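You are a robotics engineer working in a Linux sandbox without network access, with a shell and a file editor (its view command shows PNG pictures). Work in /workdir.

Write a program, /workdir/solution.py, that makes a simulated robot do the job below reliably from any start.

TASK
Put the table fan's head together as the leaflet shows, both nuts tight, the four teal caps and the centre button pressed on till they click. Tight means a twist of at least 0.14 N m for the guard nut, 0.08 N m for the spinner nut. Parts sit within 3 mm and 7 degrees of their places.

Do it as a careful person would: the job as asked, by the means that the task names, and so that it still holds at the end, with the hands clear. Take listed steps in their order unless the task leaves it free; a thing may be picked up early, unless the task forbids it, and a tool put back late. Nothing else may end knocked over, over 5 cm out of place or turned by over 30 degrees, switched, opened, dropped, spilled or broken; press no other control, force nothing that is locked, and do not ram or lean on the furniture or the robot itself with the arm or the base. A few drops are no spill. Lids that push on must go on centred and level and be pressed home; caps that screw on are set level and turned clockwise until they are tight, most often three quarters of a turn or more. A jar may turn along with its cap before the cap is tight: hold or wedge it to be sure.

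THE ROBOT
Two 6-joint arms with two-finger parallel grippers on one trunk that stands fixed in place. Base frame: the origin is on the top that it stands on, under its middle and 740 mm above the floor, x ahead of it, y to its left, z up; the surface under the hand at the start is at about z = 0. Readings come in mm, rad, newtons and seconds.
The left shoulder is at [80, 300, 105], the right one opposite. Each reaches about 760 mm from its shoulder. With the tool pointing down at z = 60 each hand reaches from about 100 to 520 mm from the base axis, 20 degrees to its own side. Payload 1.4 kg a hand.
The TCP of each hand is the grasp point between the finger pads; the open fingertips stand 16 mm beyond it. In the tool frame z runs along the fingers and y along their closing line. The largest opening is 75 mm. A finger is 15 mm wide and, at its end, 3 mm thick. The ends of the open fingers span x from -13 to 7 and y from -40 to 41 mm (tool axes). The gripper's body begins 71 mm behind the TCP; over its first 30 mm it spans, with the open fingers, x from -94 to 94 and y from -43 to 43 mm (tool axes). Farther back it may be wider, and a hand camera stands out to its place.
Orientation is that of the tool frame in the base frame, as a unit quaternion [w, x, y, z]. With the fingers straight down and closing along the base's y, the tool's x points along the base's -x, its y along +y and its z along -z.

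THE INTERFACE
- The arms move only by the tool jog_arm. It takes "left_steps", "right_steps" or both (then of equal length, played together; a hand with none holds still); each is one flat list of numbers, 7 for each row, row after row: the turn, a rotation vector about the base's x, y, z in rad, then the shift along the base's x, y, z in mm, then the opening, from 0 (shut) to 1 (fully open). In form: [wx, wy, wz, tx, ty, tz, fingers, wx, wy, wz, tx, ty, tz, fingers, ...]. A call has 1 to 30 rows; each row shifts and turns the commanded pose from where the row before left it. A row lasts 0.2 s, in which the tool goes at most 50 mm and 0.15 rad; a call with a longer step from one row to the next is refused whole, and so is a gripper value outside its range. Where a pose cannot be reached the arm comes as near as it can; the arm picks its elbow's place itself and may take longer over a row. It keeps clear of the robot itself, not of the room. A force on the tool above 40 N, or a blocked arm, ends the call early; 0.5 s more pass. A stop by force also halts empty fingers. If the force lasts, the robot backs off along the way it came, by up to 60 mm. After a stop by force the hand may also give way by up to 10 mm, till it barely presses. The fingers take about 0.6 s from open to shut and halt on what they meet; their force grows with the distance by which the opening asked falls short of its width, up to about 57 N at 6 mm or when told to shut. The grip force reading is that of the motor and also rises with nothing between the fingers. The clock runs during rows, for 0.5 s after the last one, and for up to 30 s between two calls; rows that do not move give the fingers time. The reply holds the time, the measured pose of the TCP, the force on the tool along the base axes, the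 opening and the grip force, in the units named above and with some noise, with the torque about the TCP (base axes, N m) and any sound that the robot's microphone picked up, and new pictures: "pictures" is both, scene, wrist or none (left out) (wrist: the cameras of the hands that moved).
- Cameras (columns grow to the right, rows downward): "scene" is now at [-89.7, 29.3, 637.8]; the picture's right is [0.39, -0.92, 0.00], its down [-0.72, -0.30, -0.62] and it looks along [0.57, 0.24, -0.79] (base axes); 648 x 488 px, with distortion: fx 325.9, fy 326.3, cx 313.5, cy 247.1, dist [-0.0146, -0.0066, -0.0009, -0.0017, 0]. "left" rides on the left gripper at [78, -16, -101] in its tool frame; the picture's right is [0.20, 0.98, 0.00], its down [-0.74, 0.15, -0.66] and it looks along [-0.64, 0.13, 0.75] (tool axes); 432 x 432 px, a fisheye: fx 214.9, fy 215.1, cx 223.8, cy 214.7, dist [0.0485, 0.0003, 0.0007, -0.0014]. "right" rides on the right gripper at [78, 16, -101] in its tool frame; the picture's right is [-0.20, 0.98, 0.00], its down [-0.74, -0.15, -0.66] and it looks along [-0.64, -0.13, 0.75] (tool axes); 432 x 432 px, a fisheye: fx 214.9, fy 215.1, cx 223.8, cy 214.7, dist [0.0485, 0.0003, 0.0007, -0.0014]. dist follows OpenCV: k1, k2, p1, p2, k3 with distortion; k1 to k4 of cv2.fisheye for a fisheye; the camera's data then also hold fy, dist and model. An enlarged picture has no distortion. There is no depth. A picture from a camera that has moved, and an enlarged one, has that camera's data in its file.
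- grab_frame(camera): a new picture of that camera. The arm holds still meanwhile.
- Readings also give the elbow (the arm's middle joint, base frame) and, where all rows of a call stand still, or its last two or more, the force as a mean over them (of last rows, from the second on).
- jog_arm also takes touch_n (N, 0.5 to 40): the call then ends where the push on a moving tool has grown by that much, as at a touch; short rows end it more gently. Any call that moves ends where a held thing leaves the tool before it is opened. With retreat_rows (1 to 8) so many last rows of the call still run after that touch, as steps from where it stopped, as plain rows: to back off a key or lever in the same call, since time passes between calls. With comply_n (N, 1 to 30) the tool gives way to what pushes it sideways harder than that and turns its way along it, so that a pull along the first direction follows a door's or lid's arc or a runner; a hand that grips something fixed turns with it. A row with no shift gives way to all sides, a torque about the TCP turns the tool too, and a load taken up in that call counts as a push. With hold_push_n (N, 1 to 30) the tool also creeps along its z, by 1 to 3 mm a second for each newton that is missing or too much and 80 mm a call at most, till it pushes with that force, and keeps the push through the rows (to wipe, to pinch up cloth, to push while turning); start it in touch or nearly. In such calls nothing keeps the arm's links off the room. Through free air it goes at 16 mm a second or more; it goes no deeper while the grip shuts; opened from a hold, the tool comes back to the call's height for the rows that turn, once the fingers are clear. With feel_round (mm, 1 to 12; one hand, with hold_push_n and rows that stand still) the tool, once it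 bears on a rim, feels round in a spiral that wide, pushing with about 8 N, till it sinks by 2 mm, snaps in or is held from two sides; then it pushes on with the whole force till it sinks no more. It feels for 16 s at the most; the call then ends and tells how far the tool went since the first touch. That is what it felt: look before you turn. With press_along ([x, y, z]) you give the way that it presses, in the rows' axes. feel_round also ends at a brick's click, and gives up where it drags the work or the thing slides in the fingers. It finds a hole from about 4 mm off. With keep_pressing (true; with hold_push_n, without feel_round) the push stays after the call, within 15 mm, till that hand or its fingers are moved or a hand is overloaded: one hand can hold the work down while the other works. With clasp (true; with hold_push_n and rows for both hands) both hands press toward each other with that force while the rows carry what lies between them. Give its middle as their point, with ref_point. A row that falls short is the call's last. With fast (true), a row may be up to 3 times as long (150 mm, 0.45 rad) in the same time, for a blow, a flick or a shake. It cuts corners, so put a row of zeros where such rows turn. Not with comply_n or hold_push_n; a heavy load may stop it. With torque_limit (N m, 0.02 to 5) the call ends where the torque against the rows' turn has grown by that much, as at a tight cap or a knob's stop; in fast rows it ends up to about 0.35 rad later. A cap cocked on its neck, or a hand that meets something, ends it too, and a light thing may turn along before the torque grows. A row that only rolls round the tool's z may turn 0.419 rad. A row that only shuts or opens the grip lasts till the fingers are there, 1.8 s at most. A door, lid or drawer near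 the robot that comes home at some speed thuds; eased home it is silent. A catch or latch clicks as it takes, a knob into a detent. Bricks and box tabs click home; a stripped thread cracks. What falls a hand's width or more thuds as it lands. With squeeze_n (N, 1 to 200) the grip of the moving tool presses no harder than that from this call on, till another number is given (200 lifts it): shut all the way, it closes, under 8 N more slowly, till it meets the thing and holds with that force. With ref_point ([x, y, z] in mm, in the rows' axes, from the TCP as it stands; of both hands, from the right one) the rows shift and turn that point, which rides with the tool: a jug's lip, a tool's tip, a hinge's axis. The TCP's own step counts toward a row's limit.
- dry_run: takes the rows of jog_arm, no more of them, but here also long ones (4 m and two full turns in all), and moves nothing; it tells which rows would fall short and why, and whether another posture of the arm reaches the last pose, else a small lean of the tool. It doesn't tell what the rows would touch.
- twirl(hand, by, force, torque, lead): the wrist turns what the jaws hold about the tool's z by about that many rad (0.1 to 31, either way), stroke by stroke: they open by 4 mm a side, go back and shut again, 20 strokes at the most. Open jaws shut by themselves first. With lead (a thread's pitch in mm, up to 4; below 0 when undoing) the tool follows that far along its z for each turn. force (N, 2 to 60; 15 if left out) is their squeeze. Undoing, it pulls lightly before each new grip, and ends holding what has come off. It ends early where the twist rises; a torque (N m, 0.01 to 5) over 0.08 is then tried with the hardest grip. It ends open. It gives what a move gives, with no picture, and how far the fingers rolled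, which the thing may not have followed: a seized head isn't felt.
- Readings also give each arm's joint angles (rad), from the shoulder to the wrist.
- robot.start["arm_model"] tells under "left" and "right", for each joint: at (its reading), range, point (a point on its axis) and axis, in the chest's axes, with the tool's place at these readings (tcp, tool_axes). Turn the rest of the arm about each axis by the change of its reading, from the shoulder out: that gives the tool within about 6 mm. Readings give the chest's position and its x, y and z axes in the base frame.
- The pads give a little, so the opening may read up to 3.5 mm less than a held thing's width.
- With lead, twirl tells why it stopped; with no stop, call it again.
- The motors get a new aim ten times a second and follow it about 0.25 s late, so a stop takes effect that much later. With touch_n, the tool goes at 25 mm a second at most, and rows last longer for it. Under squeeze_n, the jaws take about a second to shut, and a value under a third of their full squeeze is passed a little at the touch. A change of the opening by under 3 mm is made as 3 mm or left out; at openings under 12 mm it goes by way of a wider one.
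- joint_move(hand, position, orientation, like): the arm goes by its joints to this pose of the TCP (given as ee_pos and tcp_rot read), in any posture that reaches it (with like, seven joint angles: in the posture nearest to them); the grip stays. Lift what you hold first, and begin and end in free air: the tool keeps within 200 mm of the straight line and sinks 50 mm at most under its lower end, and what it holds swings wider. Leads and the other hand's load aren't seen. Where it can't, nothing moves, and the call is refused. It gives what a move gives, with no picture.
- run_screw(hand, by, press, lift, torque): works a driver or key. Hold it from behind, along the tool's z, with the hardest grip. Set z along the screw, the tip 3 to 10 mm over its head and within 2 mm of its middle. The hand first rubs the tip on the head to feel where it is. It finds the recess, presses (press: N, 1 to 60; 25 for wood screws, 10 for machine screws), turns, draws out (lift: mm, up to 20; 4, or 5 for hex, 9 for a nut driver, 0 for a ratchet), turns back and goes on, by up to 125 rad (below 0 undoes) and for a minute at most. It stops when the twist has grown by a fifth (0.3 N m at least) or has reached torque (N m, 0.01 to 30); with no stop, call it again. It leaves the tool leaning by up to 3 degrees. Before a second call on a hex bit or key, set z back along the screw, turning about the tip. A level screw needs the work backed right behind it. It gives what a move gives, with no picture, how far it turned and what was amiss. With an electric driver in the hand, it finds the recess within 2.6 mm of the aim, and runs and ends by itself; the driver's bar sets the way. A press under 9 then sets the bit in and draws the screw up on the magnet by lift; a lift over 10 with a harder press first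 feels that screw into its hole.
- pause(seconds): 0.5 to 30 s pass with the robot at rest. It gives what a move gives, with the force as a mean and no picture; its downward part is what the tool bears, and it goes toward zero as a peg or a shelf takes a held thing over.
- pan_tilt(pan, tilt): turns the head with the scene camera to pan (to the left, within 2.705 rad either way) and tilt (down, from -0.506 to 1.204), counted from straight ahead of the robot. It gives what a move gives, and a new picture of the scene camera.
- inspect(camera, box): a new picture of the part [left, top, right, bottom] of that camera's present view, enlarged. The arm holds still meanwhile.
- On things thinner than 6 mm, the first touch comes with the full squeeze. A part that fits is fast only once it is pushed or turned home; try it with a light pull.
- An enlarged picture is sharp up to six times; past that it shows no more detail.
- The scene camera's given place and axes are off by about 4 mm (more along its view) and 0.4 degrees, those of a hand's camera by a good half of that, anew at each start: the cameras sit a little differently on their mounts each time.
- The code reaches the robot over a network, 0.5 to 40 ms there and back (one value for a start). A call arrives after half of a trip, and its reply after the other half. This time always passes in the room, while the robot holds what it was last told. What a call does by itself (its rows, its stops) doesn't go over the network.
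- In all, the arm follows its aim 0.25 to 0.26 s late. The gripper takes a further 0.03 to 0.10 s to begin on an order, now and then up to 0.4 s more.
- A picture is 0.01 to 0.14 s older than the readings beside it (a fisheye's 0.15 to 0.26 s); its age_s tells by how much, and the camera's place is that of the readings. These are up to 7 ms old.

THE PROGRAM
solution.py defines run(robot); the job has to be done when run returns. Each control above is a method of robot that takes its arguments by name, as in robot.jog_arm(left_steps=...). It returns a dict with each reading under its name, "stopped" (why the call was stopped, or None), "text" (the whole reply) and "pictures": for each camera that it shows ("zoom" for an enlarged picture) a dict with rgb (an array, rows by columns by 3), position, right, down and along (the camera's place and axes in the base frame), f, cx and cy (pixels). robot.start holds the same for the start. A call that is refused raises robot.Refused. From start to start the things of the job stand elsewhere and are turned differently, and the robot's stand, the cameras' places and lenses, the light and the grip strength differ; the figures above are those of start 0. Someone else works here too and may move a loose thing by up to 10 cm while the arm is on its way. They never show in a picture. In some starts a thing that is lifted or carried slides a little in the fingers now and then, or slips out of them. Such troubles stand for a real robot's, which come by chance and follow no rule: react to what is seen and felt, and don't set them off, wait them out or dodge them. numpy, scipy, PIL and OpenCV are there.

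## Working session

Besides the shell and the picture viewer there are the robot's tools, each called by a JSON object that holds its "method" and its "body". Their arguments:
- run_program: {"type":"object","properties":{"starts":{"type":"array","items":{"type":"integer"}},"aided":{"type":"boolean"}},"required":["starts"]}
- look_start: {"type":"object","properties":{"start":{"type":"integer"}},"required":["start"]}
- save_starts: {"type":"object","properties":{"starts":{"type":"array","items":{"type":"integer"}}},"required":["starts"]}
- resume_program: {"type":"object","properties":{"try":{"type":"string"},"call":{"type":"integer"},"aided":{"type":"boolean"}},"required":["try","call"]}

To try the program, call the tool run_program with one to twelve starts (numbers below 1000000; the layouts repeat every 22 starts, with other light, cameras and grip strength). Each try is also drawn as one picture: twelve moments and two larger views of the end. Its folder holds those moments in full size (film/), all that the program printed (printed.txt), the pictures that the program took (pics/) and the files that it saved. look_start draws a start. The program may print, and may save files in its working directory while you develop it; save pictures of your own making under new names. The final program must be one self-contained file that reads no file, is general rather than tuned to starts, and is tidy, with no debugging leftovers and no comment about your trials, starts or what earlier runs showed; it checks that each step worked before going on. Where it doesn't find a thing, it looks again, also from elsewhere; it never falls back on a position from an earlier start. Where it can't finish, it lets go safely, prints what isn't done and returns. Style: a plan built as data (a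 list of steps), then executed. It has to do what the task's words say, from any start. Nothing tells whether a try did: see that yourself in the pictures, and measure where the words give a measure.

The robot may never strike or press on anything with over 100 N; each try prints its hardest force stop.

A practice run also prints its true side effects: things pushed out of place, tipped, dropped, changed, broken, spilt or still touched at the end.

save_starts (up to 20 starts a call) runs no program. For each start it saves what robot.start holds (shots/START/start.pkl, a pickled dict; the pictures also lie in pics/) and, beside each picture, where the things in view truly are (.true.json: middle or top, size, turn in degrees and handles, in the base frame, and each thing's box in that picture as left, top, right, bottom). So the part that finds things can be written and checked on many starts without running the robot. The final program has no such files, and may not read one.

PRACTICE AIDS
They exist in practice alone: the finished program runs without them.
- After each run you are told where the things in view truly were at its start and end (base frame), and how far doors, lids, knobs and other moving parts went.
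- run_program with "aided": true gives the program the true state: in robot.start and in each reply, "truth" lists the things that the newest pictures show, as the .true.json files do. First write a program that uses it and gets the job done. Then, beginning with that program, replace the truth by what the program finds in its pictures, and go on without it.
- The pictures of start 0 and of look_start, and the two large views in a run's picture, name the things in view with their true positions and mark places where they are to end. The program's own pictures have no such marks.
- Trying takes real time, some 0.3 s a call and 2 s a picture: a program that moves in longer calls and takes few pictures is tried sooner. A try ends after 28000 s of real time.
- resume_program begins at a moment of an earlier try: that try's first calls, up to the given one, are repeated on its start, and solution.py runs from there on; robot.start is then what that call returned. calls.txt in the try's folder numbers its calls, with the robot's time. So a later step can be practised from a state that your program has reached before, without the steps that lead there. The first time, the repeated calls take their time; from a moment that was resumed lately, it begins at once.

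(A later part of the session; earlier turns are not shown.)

{"method": "run_program", "body": {"starts": [20,21,88,89,92,94,95,96,98,100,102,106]}}

```text
start 20: the program ran to its end; ended at 309 s after 392 calls; force stops 0; side effects: none; picture: runs/055_start20/film.png
truly, at the start (base frame, mm): rear guard middle [774.0, 79.0, 49.0], turned -168.0 degrees; shaft spacer middle [535.0, 261.0, 24.0], turned -180.0 degrees; fan propeller middle [711.0, 265.0, 21.0], turned 89.0 degrees; front guard middle [260.0, 83.0, 32.0], turned -180.0 degrees; guard nut middle [474.0, 187.0, 17.0], turned 97.0 degrees; spinner nut middle [387.0, 204.0, 20.0], turned 100.0 degrees; guard cap middle [382.0, 100.0, 18.0], turned -29.0 degrees; guard cap middle [346.0, 220.0, 18.0], turned -22.0 degrees; guard cap middle [420.0, 159.0, 18.0], turned -22.0 degrees; guard cap middle [412.0, 245.0, 18.0], turned 118.0 degrees; centre button middle [248.0, 299.0, 18.0], turned -80.0 degrees; fan job board middle [511.0, 147.0, 21.0], turned -180.0 degrees; fan housing middle [511.0, 102.0, 69.0], turned 180.0 degrees
truly, at the end (base frame, mm): rear guard middle [774.0, 79.0, 49.0], turned -168.0 degrees; shaft spacer middle [535.0, 261.0, 24.0], turned -180.0 degrees; fan propeller middle [711.0, 265.0, 21.0], turned 89.0 degrees; front guard middle [260.0, 83.0, 32.0], turned -180.0 degrees; guard nut middle [474.0, 187.0, 17.0], turned 97.0 degrees; spinner nut middle [387.0, 204.0, 20.0], turned 100.0 degrees; guard cap middle [382.0, 100.0, 18.0], turned -29.0 degrees; guard cap middle [346.0, 220.0, 18.0], turned -22.0 degrees; guard cap middle [420.0, 159.0, 18.0], turned -22.0 degrees; guard cap middle [412.0, 245.0, 18.0], turned 118.0 degrees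; centre button middle [248.0, 299.0, 18.0], turned -80.0 degrees; fan job board middle [511.0, 147.0, 21.0], turned -180.0 degrees; fan housing middle [511.0, 102.0, 69.0], turned 180.0 degrees
[55] find the parts: not to be seen: rear guard
[76] find the parts: not to be seen: rear guard
[97] find the parts: not to be seen: rear guard
[118] find the parts: not to be seen: rear guard
[135] find the parts: not to be seen: rear guard
[160] find the parts: not to be seen: rear guard
[161] Not done: find the parts; clear the way for the guards; put the head together

start 21: the program ran to its end; ended at 1275 s after 853 calls; force stops 0; side effects: none; picture: runs/055_start21/film.png
truly, at the start (base frame, mm): rear guard middle [775.0, 83.0, 35.0], turned -180.0 degrees; shaft spacer middle [535.0, 260.0, 24.0], turned -180.0 degrees; fan propeller middle [642.0, 231.0, 21.0], turned -180.0 degrees; front guard middle [182.0, 79.0, 32.0], turned 103.0 degrees; guard nut middle [490.0, 205.0, 17.0], turned -180.0 degrees; spinner nut middle [351.0, 115.0, 20.0], turned -28.0 degrees; guard cap middle [382.0, 201.0, 18.0], turned -167.0 degrees; guard cap middle [399.0, 98.0, 18.0], turned -81.0 degrees; guard cap middle [452.0, 267.0, 18.0], turned -141.0 degrees; guard cap middle [498.0, 268.0, 18.0], turned 116.0 degrees; centre button middle [279.0, 265.0, 18.0], turned -8.0 degrees; fan head leaflet middle [465.0, -169.0, 133.0], turned -176.0 degrees; fan job board middle [510.0, 145.0, 21.0], turned -180.0 degrees; fan housing middle [510.0, 100.0, 69.0], turned -180.0 degrees
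truly, at the end (base frame, mm): rear guard middle [510.0, 100.0, 97.0], turned 180.0 degrees; fan propeller middle [508.0, 104.0, 108.0], turned 162.0 degrees; front guard middle [510.0, 100.0, 128.0], turned 180.0 degrees; guard nut middle [510.0, 99.0, 82.0], turned 90.0 degrees; spinner nut middle [510.0, 99.0, 127.0], turned 26.0 degrees; guard cap middle [574.0, 35.0, 117.0], turned -130.0 degrees; guard cap middle [446.0, 164.0, 117.0], turned -112.0 degrees; guard cap middle [575.0, 163.0, 117.0], turned -161.0 degrees; guard cap middle [445.0, 36.0, 117.0], turned 40.0 degrees; centre button middle [510.0, 100.0, 150.0], turned -53.0 degrees; fan head leaflet middle [465.0, -169.0, 133.0], turned -176.0 degrees; fan job board middle [510.0, 145.0, 21.0], turned 180.0 degrees; fan housing middle [510.0, 99.0, 69.0], turned 179.0 degrees
[234] The fan's head is put together.

start 88: the program ran to its end; ended at 1256 s after 853 calls; force stops 0; side effects: none; picture: runs/055_start88/film.png
truly, at the start (base frame, mm): rear guard middle [775.0, 83.0, 35.0], turned -180.0 degrees; shaft spacer middle [535.0, 260.0, 24.0], turned -180.0 degrees; fan propeller middle [642.0, 231.0, 21.0], turned 180.0 degrees; front guard middle [221.0, 73.0, 32.0], turned 77.0 degrees; guard nut middle [490.0, 205.0, 17.0], turned 180.0 degrees; spinner nut middle [357.0, 158.0, 20.0], turned -179.0 degrees; guard cap middle [386.0, 199.0, 18.0], turned -38.0 degrees; guard cap middle [357.0, 261.0, 18.0], turned -67.0 degrees; guard cap middle [420.0, 123.0, 18.0], turned 45.0 degrees; guard cap middle [345.0, 224.0, 18.0], turned 142.0 degrees; centre button middle [228.0, 245.0, 18.0], turned 93.0 degrees; fan head leaflet middle [500.0, -171.0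, 133.0], turned 177.0 degrees; fan job board middle [510.0, 145.0, 21.0], turned 180.0 degrees; fan housing middle [510.0, 100.0, 69.0], turned 180.0 degrees
truly, at the end (base frame, mm): rear guard middle [510.0, 100.0, 97.0], turned -178.0 degrees; fan propeller middle [508.0, 105.0, 108.0], turned 165.0 degrees; front guard middle [510.0, 100.0, 128.0], turned 92.0 degrees; guard nut middle [510.0, 100.0, 82.0], turned 83.0 degrees; spinner nut middle [510.0, 100.0, 127.0], turned -130.0 degrees; guard cap middle [572.0, 167.0, 117.0], turned -40.0 degrees; guard cap middle [448.0, 33.0, 117.0], turned -94.0 degrees; guard cap middle [577.0, 38.0, 117.0], turned 95.0 degrees; guard cap middle [443.0, 162.0, 117.0], turned 69.0 degrees; centre button middle [510.0, 100.0, 150.0], turned 133.0 degrees; fan head leaflet middle [500.0, -171.0, 133.0], turned 177.0 degrees; fan job board middle [510.0, 145.0, 21.0], turned 180.0 degrees; fan housing middle [510.0, 100.0, 69.0], turned -180.0 degrees
[221] press cap 4 on: the arm was stopped: stopped in row 7 (left hand): the held thing left the tool
[254] The fan's head is put together.

start 89: the program ran to its end; ended at 1222 s after 820 calls; force stops 0; side effects: none; picture: runs/055_start89/film.png
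truly, at the start (base frame, mm): rear guard middle [775.0, 83.0, 35.0], turned 180.0 degrees; shaft spacer middle [535.0, 260.0, 24.0], turned -180.0 degrees; fan propeller middle [642.0, 231.0, 21.0], turned 180.0 degrees; front guard middle [169.0, 112.0, 32.0], turned -5.0 degrees; guard nut middle [522.0, 202.0, 17.0], turned 27.0 degrees; spinner nut middle [305.0, 200.0, 20.0], turned -125.0 degrees; guard cap middle [470.0, 265.0, 18.0], turned 180.0 degrees; guard cap middle [414.0, 138.0, 18.0], turned 44.0 degrees; guard cap middle [371.0, 122.0, 18.0], turned -102.0 degrees; guard cap middle [303.0, 265.0, 18.0], turned 44.0 degrees; centre button middle [227.0, 258.0, 18.0], turned -55.0 degrees; fan head leaflet middle [467.0, -166.0, 133.0], turned 178.0 degrees; fan job board middle [510.0, 145.0, 21.0], turned 180.0 degrees; fan housing middle [510.0, 100.0, 69.0], turned 180.0 degrees
truly, at the end (base frame, mm): rear guard middle [510.0, 100.0, 97.0], turned -178.0 degrees; fan propeller middle [508.0, 104.0, 108.0], turned 165.0 degrees; front guard middle [510.0, 100.0, 128.0], turned 2.0 degrees; guard nut middle [510.0, 100.0, 82.0], turned -61.0 degrees; spinner nut middle [510.0, 100.0, 127.0], turned -81.0 degrees; guard cap middle [448.0, 33.0, 117.0], turned 125.0 degrees; guard cap middle [572.0, 166.0, 117.0], turned 50.0 degrees; guard cap middle [577.0, 38.0, 117.0], turned -57.0 degrees; guard cap middle [444.0, 162.0, 117.0], turned 9.0 degrees; centre button middle [510.0, 100.0, 150.0], turned -109.0 degrees; fan head leaflet middle [467.0, -166.0, 133.0], turned 178.0 degrees; fan job board middle [510.0, 145.0, 21.0], turned 180.0 degrees; fan housing middle [510.0, 100.0, 69.0], turned -180.0 degrees
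[234] The fan's head is put together.

start 92: the program ran to its end; ended at 1275 s after 846 calls; force stops 0; side effects: none; picture: runs/055_start92/film.png
truly, at the start (base frame, mm): rear guard middle [775.0, 83.0, 35.0], turned 180.0 degrees; shaft spacer middle [535.0, 260.0, 24.0], turned -180.0 degrees; fan propeller middle [701.0, 275.0, 21.0], turned 123.0 degrees; front guard middle [192.0, 43.0, 32.0], turned 2.0 degrees; guard nut middle [490.0, 205.0, 17.0], turned -180.0 degrees; spinner nut middle [369.0, 193.0, 20.0], turned -85.0 degrees; guard cap middle [382.0, 152.0, 18.0], turned -175.0 degrees; guard cap middle [294.0, 192.0, 18.0], turned 151.0 degrees; guard cap middle [362.0, 100.0, 18.0], turned -174.0 degrees; guard cap middle [415.0, 249.0, 18.0], turned 83.0 degrees; centre button middle [243.0, 199.0, 18.0], turned -177.0 degrees; fan head leaflet middle [548.0, -165.0, 133.0], turned 173.0 degrees; fan job board middle [510.0, 145.0, 21.0], turned 180.0 degrees; fan housing middle [510.0, 100.0, 69.0], turned -180.0 degrees; stabiliser chassis middle [510.0, -75.0, -148.0], turned -180.0 degrees; spares board middle [205.0, -53.0, -96.0], turned -180.0 degrees
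truly, at the end (base frame, mm): rear guard middle [510.0, 100.0, 97.0], turned -178.0 degrees; shaft spacer middle [510.0, 100.0, 93.0], turned 162.0 degrees; fan propeller middle [514.0, 104.0, 108.0], turned 103.0 degrees; front guard middle [511.0, 100.0, 128.0], turned 2.0 degrees; guard nut middle [510.0, 100.0, 82.0], turned 98.0 degrees; spinner nut middle [510.0, 100.0, 127.0], turned -44.0 degrees; guard cap middle [577.0, 38.0, 117.0], turned -138.0 degrees; guard cap middle [573.0, 166.0, 117.0], turned 156.0 degrees; guard cap middle [444.0, 162.0, 117.0], turned 180.0 degrees; guard cap middle [448.0, 33.0, 117.0], turned 76.0 degrees; centre button middle [511.0, 100.0, 150.0], turned 161.0 degrees; fan head leaflet middle [548.0, -165.0, 133.0], turned 173.0 degrees; fan job board middle [510.0, 145.0, 21.0], turned 180.0 degrees; fan housing middle [510.0, 100.0, 69.0], turned -180.0 degrees; stabiliser chassis middle [510.0, -75.0, -148.0], turned -180.0 degrees; spares board middle [205.0, -53.0, -96.0], turned -180.0 degrees
[238] The fan's head is put together.

start 94: the program ran to its end; ended at 1330 s after 900 calls; force stops 0; side effects: none; picture: runs/055_start94/film.png
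truly, at the start (base frame, mm): rear guard middle [775.0, 83.0, 35.0], turned 180.0 degrees; shaft spacer middle [535.0, 260.0, 24.0], turned -180.0 degrees; fan propeller middle [749.0, 266.0, 21.0], turned 60.0 degrees; front guard middle [169.0, 121.0, 32.0], turned 90.0 degrees; guard nut middle [514.0, 201.0, 17.0], turned 144.0 degrees; spinner nut middle [365.0, 194.0, 20.0], turned 163.0 degrees; guard cap middle [308.0, 152.0, 18.0], turned 106.0 degrees; guard cap middle [357.0, 124.0, 18.0], turned 21.0 degrees; guard cap middle [297.0, 255.0, 18.0], turned -133.0 degrees; guard cap middle [340.0, 265.0, 18.0], turned 111.0 degrees; centre button middle [230.0, 237.0, 18.0], turned 171.0 degrees; fan head leaflet middle [464.0, -173.0, 133.0], turned -177.0 degrees; fan job board middle [510.0, 145.0, 21.0], turned -180.0 degrees; fan housing middle [510.0, 100.0, 69.0], turned -180.0 degrees
truly, at the end (base frame, mm): rear guard middle [510.0, 100.0, 97.0], turned -178.0 degrees; fan propeller middle [514.0, 96.0, 108.0], turned 11.0 degrees; front guard middle [510.0, 100.0, 128.0], turned 92.0 degrees; guard nut middle [510.0, 100.0, 82.0], turned 50.0 degrees; spinner nut middle [510.0, 100.0, 127.0], turned -155.0 degrees; guard cap middle [577.0, 38.0, 117.0], turned 148.0 degrees; guard cap middle [572.0, 166.0, 117.0], turned 24.0 degrees; guard cap middle [443.0, 161.0, 117.0], turned -163.0 degrees; guard cap middle [448.0, 33.0, 117.0], turned 129.0 degrees; centre button middle [510.0, 100.0, 150.0], turned 136.0 degrees; fan head leaflet middle [464.0, -173.0, 133.0], turned -177.0 degrees; fan job board middle [510.0, 145.0, 21.0], turned 180.0 degrees; fan housing middle [510.0, 100.0, 69.0], turned -180.0 degrees
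[252] The fan's head is put together.

start 95: the program ran to its end; ended at 1184 s after 804 calls; force stops 0; side effects: none; picture: runs/055_start95/film.png
truly, at the start (base frame, mm): rear guard middle [719.0, 65.0, 35.0], turned 177.0 degrees; shaft spacer middle [535.0, 260.0, 24.0], turned -180.0 degrees; fan propeller middle [706.0, 267.0, 21.0], turned 98.0 degrees; front guard middle [240.0, 100.0, 32.0], turned 96.0 degrees; guard nut middle [527.0, 200.0, 17.0], turned -105.0 degrees; spinner nut middle [439.0, 224.0, 20.0], turned 45.0 degrees; guard cap middle [384.0, 165.0, 18.0], turned 158.0 degrees; guard cap middle [337.0, 262.0, 18.0], turned 127.0 degrees; guard cap middle [369.0, 102.0, 18.0], turned 175.0 degrees; guard cap middle [423.0, 128.0, 18.0], turned -38.0 degrees; centre button middle [238.0, 290.0, 18.0], turned -128.0 degrees; fan head leaflet middle [410.0, -165.0, 133.0], turned 176.0 degrees; fan job board middle [510.0, 145.0, 21.0], turned -180.0 degrees; fan housing middle [510.0, 100.0, 69.0], turned -180.0 degrees
truly, at the end (base frame, mm): rear guard middle [510.0, 99.0, 97.0], turned 180.0 degrees; shaft spacer middle [510.0, 99.0, 93.0], turned 163.0 degrees; fan propeller middle [515.0, 102.0, 108.0], turned 78.0 degrees; front guard middle [511.0, 99.0, 128.0], turned 90.0 degrees; guard nut middle [510.0, 100.0, 82.0], turned 167.0 degrees; spinner nut middle [510.0, 100.0, 127.0], turned 124.0 degrees; guard cap middle [445.0, 35.0, 117.0], turned 146.0 degrees; guard cap middle [574.0, 35.0, 117.0], turned 148.0 degrees; guard cap middle [446.0, 164.0, 117.0], turned 149.0 degrees; guard cap middle [575.0, 163.0, 117.0], turned -42.0 degrees; centre button middle [511.0, 99.0, 150.0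], turned -104.0 degrees; fan head leaflet middle [410.0, -165.0, 133.0], turned 176.0 degrees; fan job board middle [510.0, 145.0, 21.0], turned 180.0 degrees; fan housing middle [510.0, 100.0, 69.0], turned 180.0 degrees
[237] The fan's head is put together.

start 96: the program ran to its end; ended at 1242 s after 832 calls; force stops 0; side effects: none; picture: runs/055_start96/film.png
truly, at the start (base frame, mm): rear guard middle [677.0, 70.0, 35.0], turned 79.0 degrees; shaft spacer middle [535.0, 260.0, 24.0], turned -180.0 degrees; fan propeller middle [638.0, 264.0, 21.0], turned -109.0 degrees; front guard middle [260.0, 83.0, 32.0], turned -180.0 degrees; guard nut middle [490.0, 205.0, 17.0], turned -180.0 degrees; spinner nut middle [440.0, 175.0, 20.0], turned 179.0 degrees; guard cap middle [294.0, 262.0, 18.0], turned 111.0 degrees; guard cap middle [405.0, 250.0, 18.0], turned 29.0 degrees; guard cap middle [341.0, 211.0, 18.0], turned 100.0 degrees; guard cap middle [377.0, 200.0, 18.0], turned 31.0 degrees; centre button middle [228.0, 256.0, 18.0], turned -70.0 degrees; fan head leaflet middle [480.0, -165.0, 133.0], turned 180.0 degrees; fan job board middle [510.0, 145.0, 21.0], turned -180.0 degrees; fan housing middle [510.0, 100.0, 69.0], turned -180.0 degrees; stabiliser job board middle [510.0, -63.0, -173.0], turned 180.0 degrees
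truly, at the end (base frame, mm): rear guard middle [510.0, 100.0, 97.0], turned 92.0 degrees; shaft spacer middle [510.0, 100.0, 93.0], turned 163.0 degrees; fan propeller middle [505.0, 100.0, 108.0], turned -128.0 degrees; front guard middle [510.0, 100.0, 128.0], turned -178.0 degrees; guard nut middle [510.0, 100.0, 82.0], turned 86.0 degrees; spinner nut middle [510.0, 100.0, 127.0], turned -141.0 degrees; guard cap middle [448.0, 34.0, 117.0], turned 94.0 degrees; guard cap middle [576.0, 37.0, 117.0], turned 58.0 degrees; guard cap middle [572.0, 166.0, 117.0], turned 94.0 degrees; guard cap middle [444.0, 162.0, 117.0], turned 6.0 degrees; centre button middle [510.0, 100.0, 150.0], turned -109.0 degrees; fan head leaflet middle [480.0, -165.0, 133.0], turned 180.0 degrees; fan job board middle [510.0, 145.0, 21.0], turned 180.0 degrees; fan housing middle [510.0, 100.0, 69.0], turned 180.0 degrees; stabiliser job board middle [510.0, -63.0, -173.0], turned 180.0 degrees
[234] The fan's head is put together.

start 98: the program ran to its end; ended at 1226 s after 813 calls; force stops 0; side effects: none; picture: runs/055_start98/film.png
truly, at the start (base frame, mm): rear guard middle [775.0, 83.0, 35.0], turned -180.0 degrees; shaft spacer middle [535.0, 260.0, 24.0], turned -180.0 degrees; fan propeller middle [642.0, 231.0, 21.0], turned 180.0 degrees; front guard middle [260.0, 83.0, 32.0], turned 180.0 degrees; guard nut middle [452.0, 202.0, 17.0], turned 73.0 degrees; spinner nut middle [411.0, 139.0, 20.0], turned -56.0 degrees; guard cap middle [315.0, 271.0, 18.0], turned -15.0 degrees; guard cap middle [462.0, 271.0, 18.0], turned -35.0 degrees; guard cap middle [351.0, 269.0, 18.0], turned -169.0 degrees; guard cap middle [324.0,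 197.0, 18.0], turned 125.0 degrees; centre button middle [212.0, 230.0, 18.0], turned 52.0 degrees; fan head leaflet middle [509.0, -158.0, 133.0], turned 176.0 degrees; fan job board middle [510.0, 145.0, 21.0], turned 180.0 degrees; fan housing middle [510.0, 100.0, 69.0], turned 180.0 degrees
truly, at the end (base frame, mm): rear guard middle [510.0, 100.0, 97.0], turned -178.0 degrees; fan propeller middle [509.0, 105.0, 108.0], turned 164.0 degrees; front guard middle [510.0, 100.0, 128.0], turned -178.0 degrees; guard nut middle [510.0, 100.0, 82.0], turned -8.0 degrees; spinner nut middle [510.0, 100.0, 127.0], turned -14.0 degrees; guard cap middle [576.0, 37.0, 117.0], turned 3.0 degrees; guard cap middle [448.0, 34.0, 117.0], turned -119.0 degrees; guard cap middle [444.0, 162.0, 117.0], turned 157.0 degrees; guard cap middle [573.0, 166.0, 117.0], turned 123.0 degrees; centre button middle [510.0, 100.0, 150.0], turned 8.0 degrees; fan head leaflet middle [509.0, -158.0, 133.0], turned 176.0 degrees; fan job board middle [510.0, 145.0, 21.0], turned 180.0 degrees; fan housing middle [510.0, 100.0, 69.0], turned 180.0 degrees
[232] The fan's head is put together.

start 100: the program ran to its end; ended at 1894 s after 1270 calls; force stops 2, the hardest at 47 N; side effects: none; picture: runs/055_start100/film.png
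truly, at the start (base frame, mm): rear guard middle [775.0, 83.0, 35.0], turned 180.0 degrees; shaft spacer middle [535.0, 260.0, 24.0], turned -180.0 degrees; fan propeller middle [645.0, 258.0, 21.0], turned 86.0 degrees; front guard middle [162.0, 99.0, 32.0], turned -176.0 degrees; guard nut middle [503.0, 183.0, 17.0], turned 16.0 degrees; spinner nut middle [321.0, 97.0, 20.0], turned 57.0 degrees; guard cap middle [371.0, 211.0, 18.0], turned 66.0 degrees; guard cap middle [345.0, 150.0, 18.0], turned -128.0 degrees; guard cap middle [405.0, 101.0, 18.0], turned -74.0 degrees; guard cap middle [380.0, 138.0, 18.0], turned 158.0 degrees; centre button middle [263.0, 300.0, 18.0], turned -84.0 degrees; fan head leaflet middle [487.0, -181.0, 133.0], turned 173.0 degrees; fan job board middle [510.0, 145.0, 21.0], turned 180.0 degrees; fan housing middle [510.0, 100.0, 69.0], turned -180.0 degrees
truly, at the end (base frame, mm): rear guard middle [484.0, 126.0, 97.0], turned -179.0 degrees; fan propeller middle [489.0, 128.0, 108.0], turned 71.0 degrees; front guard middle [483.0, 126.0, 128.0], turned -89.0 degrees; guard nut middle [484.0, 126.0, 82.0], turned -5.0 degrees; spinner nut middle [484.0, 126.0, 127.0], turned 118.0 degrees; guard cap middle [550.0, 63.0, 118.0], turned 98.0 degrees; guard cap middle [318.0, 180.0, 18.0], turned -129.0 degrees; guard cap middle [328.0, 92.0, 18.0], turned -83.0 degrees; centre button middle [240.0, 331.0, 18.0], turned -86.0 degrees; fan head leaflet middle [487.0, -181.0, 133.0], turned 173.0 degrees; fan housing middle [484.0, 126.0, 69.0], turned -180.0 degrees; fan job board middle [485.0, 171.0, 21.0], turned 179.0 degrees
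[191] press cap 2 on: the arm was stopped: stopped in row 7 (left hand): the force on the tool passed its limit at 47 N (the readings are from after the stop)
[209] press cap 2 on: the cap is not between the fingers
[325] press cap 2 on: the cap is not between the fingers
[393] press cap 2 on: the cap is not between the fingers
[462] press cap 2 on: the arm was stopped: stopped in row 9 (left hand): the force on the tool passed its limit at 40 N (the readings are from after the stop)
[494] press cap 2 on: the cap is not between the fingers
[495] Not done: press cap 2 on; press cap 3 on; press cap 4 on; press the centre button on

start 102: the program ran to its end; ended at 1202 s after 817 calls; force stops 0; side effects: none; picture: runs/055_start102/film.png
truly, at the start (base frame, mm): rear guard middle [775.0, 83.0, 35.0], turned 180.0 degrees; shaft spacer middle [535.0, 260.0, 24.0], turned -180.0 degrees; fan propeller middle [642.0, 231.0, 21.0], turned 180.0 degrees; front guard middle [289.0, 111.0, 32.0], turned -168.0 degrees; guard nut middle [519.0, 205.0, 17.0], turned -178.0 degrees; spinner nut middle [423.0, 133.0, 20.0], turned 27.0 degrees; guard cap middle [385.0, 253.0, 18.0], turned -20.0 degrees; guard cap middle [435.0, 175.0, 18.0], turned -64.0 degrees; guard cap middle [305.0, 237.0, 18.0], turned 3.0 degrees; guard cap middle [434.0, 224.0, 18.0], turned 157.0 degrees; centre button middle [161.0, 91.0, 18.0], turned -2.0 degrees; fan job board middle [510.0, 145.0, 21.0], turned 180.0 degrees; fan housing middle [510.0, 100.0, 69.0], turned 180.0 degrees; fan head leaflet middle [583.0, -147.0, 133.0], turned -177.0 degrees
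truly, at the end (base frame, mm): rear guard middle [510.0, 100.0, 97.0], turned -178.0 degrees; fan propeller middle [508.0, 105.0, 108.0], turned 166.0 degrees; front guard middle [510.0, 100.0, 128.0], turned -178.0 degrees; guard nut middle [510.0, 100.0, 82.0], turned 85.0 degrees; spinner nut middle [510.0, 100.0, 127.0], turned 119.0 degrees; guard cap middle [572.0, 166.0, 117.0], turned -39.0 degrees; guard cap middle [448.0, 34.0, 117.0], turned -71.0 degrees; guard cap middle [576.0, 37.0, 117.0], turned 26.0 degrees; guard cap middle [444.0, 162.0, 117.0], turned 128.0 degrees; centre button middle [510.0, 100.0, 150.0], turned 21.0 degrees; fan head leaflet middle [583.0, -147.0, 133.0], turned -177.0 degrees; fan job board middle [510.0, 145.0, 21.0], turned 180.0 degrees; fan housing middle [510.0, 100.0, 69.0], turned 180.0 degrees
[237] The fan's head is put together.

start 106: the program ran to its end; ended at 1249 s after 851 calls; force stops 0; side effects: none; picture: runs/055_start106/film.png
truly, at the start (base frame, mm): rear guard middle [676.0, 76.0, 35.0], turned -177.0 degrees; shaft spacer middle [535.0, 260.0, 24.0], turned -180.0 degrees; fan propeller middle [693.0, 269.0, 21.0], turned -89.0 degrees; front guard middle [181.0, 108.0, 32.0], turned 170.0 degrees; guard nut middle [490.0, 205.0, 17.0], turned 180.0 degrees; spinner nut middle [367.0, 167.0, 20.0], turned 132.0 degrees; guard cap middle [366.0, 267.0, 18.0], turned 90.0 degrees; guard cap middle [381.0, 214.0, 18.0], turned 148.0 degrees; guard cap middle [327.0, 218.0, 18.0], turned 170.0 degrees; guard cap middle [369.0, 99.0, 18.0], turned -123.0 degrees; centre button middle [234.0, 277.0, 18.0], turned 89.0 degrees; fan head leaflet middle [515.0, -165.0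, 133.0], turned 176.0 degrees; fan job board middle [510.0, 145.0, 21.0], turned -180.0 degrees; fan housing middle [510.0, 100.0, 69.0], turned -180.0 degrees
truly, at the end (base frame, mm): rear guard middle [510.0, 100.0, 97.0], turned -178.0 degrees; fan propeller middle [505.0, 98.0, 108.0], turned -108.0 degrees; front guard middle [510.0, 100.0, 128.0], turned -178.0 degrees; guard nut middle [510.0, 100.0, 82.0], turned 102.0 degrees; spinner nut middle [510.0, 100.0, 127.0], turned 178.0 degrees; guard cap middle [576.0, 38.0, 117.0], turned 112.0 degrees; guard cap middle [572.0, 166.0, 117.0], turned 142.0 degrees; guard cap middle [448.0, 34.0, 117.0], turned 101.0 degrees; guard cap middle [444.0, 162.0, 117.0], turned -147.0 degrees; centre button middle [510.0, 100.0, 150.0], turned 25.0 degrees; fan head leaflet middle [515.0, -165.0, 133.0], turned 176.0 degrees; fan job board middle [510.0, 145.0, 21.0], turned 180.0 degrees; fan housing middle [510.0, 100.0, 69.0], turned 180.0 degrees
[251] The fan's head is put together.
```

```bash
cd /workdir; ls; ls dev; ls runs | tail -15; wc -l dev/[a-n]_*.py
```

```text
__pycache__
dev
pics
runs
shots
solution.py
start0
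a_geom.py
b_mesh.py
base.py
c_view.py
cal1.py
cal2.py
cal3.py
d_parts.py
dv.py
e1.py
e2.py
e3.py
e4.py
e_arm.py
ed.py
f1.py
f2.py
f3.py
f4.py
f5.py
f6.py
f7.py
f8.py
f9.py
f_hand.py
full.py
g_room.py
g_spot.py
h_bench.py
h_find.py
i_grip.py
j_fit.py
kin.py
last.sh
lay.py
mk.sh
mont.py
n_plan.py
old032
old038
old046
old047
old048
old051
p1.py
p2.py
reach.py
reach2.py
t1.py
t10.py
t11.py
t12.py
t2.py
t3.py
t4.py
t5.py
t6.py
t7.py
t8.py
t9.py
tools.py
u1.py
u10.py
u2.py
u3.py
u4.py
u5.py
u6.py
u7.py
u8.py
u9.py
v1.py
v2.py
v3.py
v4.py
v5.py
v6.py
v7.py
v8.py
v9.py
w1.py
w2.py
w3.py
w4.py
w5.py
w6.py
x1.py
x2.py
x3.py
x4.py
x5.py
x6.py
x7.py
x8.py
x9.py
x_debug.py
054_start47
054_start53
054_start55
055_start100
055_start102
055_start106
055_start20
055_start21
055_start88
055_start89
055_start92
055_start94
055_start95
055_start96
055_start98
    99 dev/a_geom.py
    87 dev/b_mesh.py
   236 dev/c_view.py
   111 dev/d_parts.py
   133 dev/e_arm.py
   180 dev/f_hand.py
   119 dev/g_room.py
   104 dev/g_spot.py
   207 dev/h_bench.py
   141 dev/h_find.py
   371 dev/i_grip.py
   299 dev/j_fit.py
    64 dev/n_plan.py
  2151 total
```

```bash
cd /workdir; ls runs/055_start20 runs/055_start20/dbg | head -80; cat runs/055_start20/log.txt | cut -c1-220 | head -80; cat runs/055_start20/printed.txt | head -20
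```

```text
runs/055_start20:
calls.txt
ck
dbg
film
film.png
log.txt
pics
printed.txt
solution.py

runs/055_start20/dbg:
001.pkl
002.pkl
003.pkl
004.pkl
005.pkl
006.pkl
007.pkl
008.pkl
009.pkl
010.pkl
011.pkl
012.pkl
013.pkl
014.pkl
015.pkl
016.pkl
017.pkl
018.pkl
019.pkl
020.pkl
021.pkl
022.pkl
023.pkl
024.pkl
025.pkl
026.pkl
027.pkl
028.pkl
029.pkl
030.pkl
031.pkl
032.pkl
033.pkl
034.pkl
035.pkl
036.pkl
037.pkl
038.pkl
039.pkl
040.pkl
041.pkl
042.pkl
043.pkl
044.pkl
045.pkl
046.pkl
047.pkl
048.pkl
049.pkl
050.pkl
051.pkl
052.pkl
053.pkl
054.pkl
055.pkl
056.pkl
057.pkl
058.pkl
059.pkl
060.pkl
061.pkl
062.pkl
063.pkl
064.pkl
065.pkl
066.pkl
067.pkl
068.pkl
[0] == find the housing call 2 t1 wall2 cpu1
[2] housing 0.79 0.68 [504.00 104.00 11.00] [504.61 93.12 15.66] 0.44404342877174635
[2] == learn the arm's errors call 7 t3 wall8 cpu1
[4] fingers 0.66 [-4.96 -2.01 -0.12]
[5]  cal 0.67 [6.33 2.86 3.86 -1.76 -0.53 -0.53]
[6]  cal 0.72 [0.87 -0.94 0.05 0.02 -0.06 -0.18]
[7]  cal 0.75 [0.71 -0.97 0.97 0.14 -0.32 0.09]
[8]  cal 0.63 [0.98 0.81 0.47 -0.20 -0.16 0.01]
[9]  cal 0.77 [-0.36 -0.42 1.10 0.24 0.26 -0.35]
[10]  cal 0.67 [-0.05 -0.61 -0.42 0.00 0.05 -0.09]
[11]  cal 0.81 [-0.25 0.48 0.72 0.11 0.26 -0.10]
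[12]  cal 0.66 [0.53 0.16 0.21 -0.09 0.05 0.18]
[13]  cal 0.74 [0.66 0.65 0.56 0.02 -0.07 0.08]
[13] == find the parts call 47 t33 wall45 cpu3
[14] spot rear guard 0.35 [824.00 78.00 11.00]
[16]  lying rear guard 0.17 676 [800.95 78.46 9.62] [-23.05 0.46 -1.38 0.24 -0.57 26.03]
[16] spot propeller 0.73 [700.00 264.00 11.00]
[18]  lying propeller 0.71 368 [701.13 266.95 11.59] [1.13 2.95 0.59 -0.02 0.18 -31.16]
[18] spot guard nut 0.36 [782.00 64.00 11.00]
[20]  lying guard nut 0.22 206 [783.42 47.49 12.19] [1.42 -16.51 1.19 -0.04 0.10 -2.39]
[20] spot guard nut 0.34 [824.00 138.00 11.00]
[22]  lying guard nut 0.24 206 [814.47 124.25 10.44] [-9.53 -13.75 -0.56 0.06 -0.12 4.14]
[22] spot guard nut 0.32 [796.00 110.00 11.00]
[24]  lying guard nut 0.32 208 [800.26 113.15 11.22] [4.26 3.15 0.22 0.02 0.09 -20.25]
[24] spot ring stand 0.34 [732.00 328.00 11.00]
[25]  lying ring stand 0.10 101 [722.19 328.80 10.23] [-9.81 0.80 -0.77 0.01 -0.03 -1.60]
[25] spot spacer 0.62 [532.00 264.00 19.00]
[26]  lying spacer 0.85 134 [531.15 264.98 19.11] [-0.85 0.98 0.11 0.03 0.01 -1.42]
[27] spot front guard 0.36 [258.00 84.00 11.00]
[29]  lying front guard 0.68 644 [256.50 85.77 13.00] [-1.50 1.77 2.00 -0.06 0.16 0.32]
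[29] spot guard nut 0.95 [468.00 190.00 11.00]
[31]  lying guard nut 0.67 370 [469.83 190.25 11.69] [1.83 0.25 0.69 0.03 -0.23 -11.01]
[31] spot spinner nut 0.97 [382.00 206.00 11.00]
[33]  lying spinner nut 0.81 258 [382.66 206.90 12.68] [0.66 0.90 1.68 0.08 0.31 -7.42]
[33] spot cap 0.99 [342.00 222.00 11.00]
[34]  lying cap 0.86 120 [341.92 222.78 12.09] [-0.08 0.78 1.09 -0.03 0.07 -2.18]
[34] spot cap 0.99 [416.00 162.00 11.00]
[35]  lying cap 0.83 125 [416.12 162.04 11.79] [0.12 0.04 0.79 -0.05 0.04 1.23]
[35] spot cap 0.98 [408.00 248.00 11.00]
[36]  lying cap 0.85 119 [407.81 247.97 11.70] [-0.19 -0.03 0.70 0.01 0.04 0.07]
[36] spot cap 0.98 [378.00 102.00 11.00]
[37]  lying cap 0.80 118 [378.38 102.80 11.67] [0.38 0.80 0.67 -0.04 0.04 2.23]
[37] spot ring stand 0.30 [534.00 326.00 11.00]
[38]  lying ring stand 0.03 122 [543.31 324.03 11.53] [9.31 -1.97 0.53 -0.01 0.02 -0.79]
[39] spot button 0.74 [242.00 300.00 11.00]
[40]  lying button 0.86 207 [244.31 300.35 12.05] [2.31 0.35 1.05 0.00 0.04 3.78]
[40] spot ring stand 0.82 [250.00 242.00 11.00]
[41]  lying ring stand 0.58 170 [250.95 242.06 11.54] [0.95 0.06 0.54 0.04 -0.05 2.05]
[44] spot rear guard 0.33 [632.00 402.00 11.00]
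[46]  lying rear guard 0.14 720 [654.26 406.67 13.60] [22.26 4.67 2.60 0.19 -0.18 13.35]
[48] spot rear guard 0.33 [508.00 408.00 11.00]
[50]  lying rear guard 0.17 578 [539.35 444.43 16.46] [31.35 36.43 5.46 -0.77 0.03 1.64]
[50] spot rear guard 0.30 [460.00 408.00 11.00]
[52]  lying rear guard 0.17 572 [517.30 442.62 18.43] [57.30 34.62 7.43 -0.85 -0.10 1.38]
[55] !! find the parts: not to be seen: rear guard
[55] == find the parts call 113 t79 wall116 cpu12
[56] spot rear guard 0.39 [824.00 78.00 11.00]
[58]  lying rear guard 0.18 696 [795.67 80.05 10.24] [-28.33 2.05 -0.76 -0.14 -1.07 43.51]
[63] spot rear guard 0.32 [632.00 402.00 11.00]
[65]  lying rear guard 0.16 687 [656.30 405.54 13.11] [24.30 3.54 2.11 -0.02 0.85 21.25]
[67] spot rear guard 0.35 [504.00 408.00 11.00]
[69]  lying rear guard 0.16 591 [536.68 441.88 16.02] [32.68 33.88 5.02 -0.93 0.43 10.54]
[69] spot rear guard 0.31 [558.00 408.00 11.00]
[71]  lying rear guard 0.11 645 [552.77 423.06 10.64] [-5.23 15.06 -0.36 -0.20 0.63 34.18]
[71] spot rear guard 0.30 [456.00 408.00 11.00]
[73]  lying rear guard 0.13 599 [502.60 441.86 17.55] [46.60 33.86 6.55 -0.55 -0.16 17.76]
[76] !! find the parts: not to be seen: rear guard
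[76] == find the parts call 169 t125 wall168 cpu18
[77] spot rear guard 0.38 [824.00 76.00 11.00]
[79]  lying rear guard 0.16 694 [795.85 78.82 10.25] [-28.15 2.82 -0.75 -0.21 -0.53 41.95]
[84] spot rear guard 0.32 [632.00 402.00 11.00]
[86]  lying rear guard 0.16 686 [657.93 406.67 13.06] [25.93 4.67 2.06 0.03 0.82 21.00]
[88] spot rear guard 0.34 [504.00 410.00 11.00]
[90]  lying rear guard 0.12 598 [538.27 434.20 15.61] [34.27 24.20 4.61 -0.47 0.31 32.59]
[90] spot rear guard 0.31 [558.00 410.00 11.00]
[92]  lying rear guard 0.10 710 [556.36 408.72 10.37] [-1.64 -1.28 -0.63 -0.37 0.23 -3.58]
[92] spot rear guard 0.30 [456.00 410.00 11.00]
[94]  lying rear guard 0.13 595 [503.94 445.24 17.74] [47.94 35.24 6.74 -0.64 -0.16 16.96]
[97] !! find the parts: not to be seen: rear guard
[97] == find the parts call 223 t169 wall215 cpu23
[55] find the parts: not to be seen: rear guard
[76] find the parts: not to be seen: rear guard
[97] find the parts: not to be seen: rear guard
[118] find the parts: not to be seen: rear guard
[135] find the parts: not to be seen: rear guard
[160] find the parts: not to be seen: rear guard
[161] Not done: find the parts; clear the way for the guards; put the head together
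```

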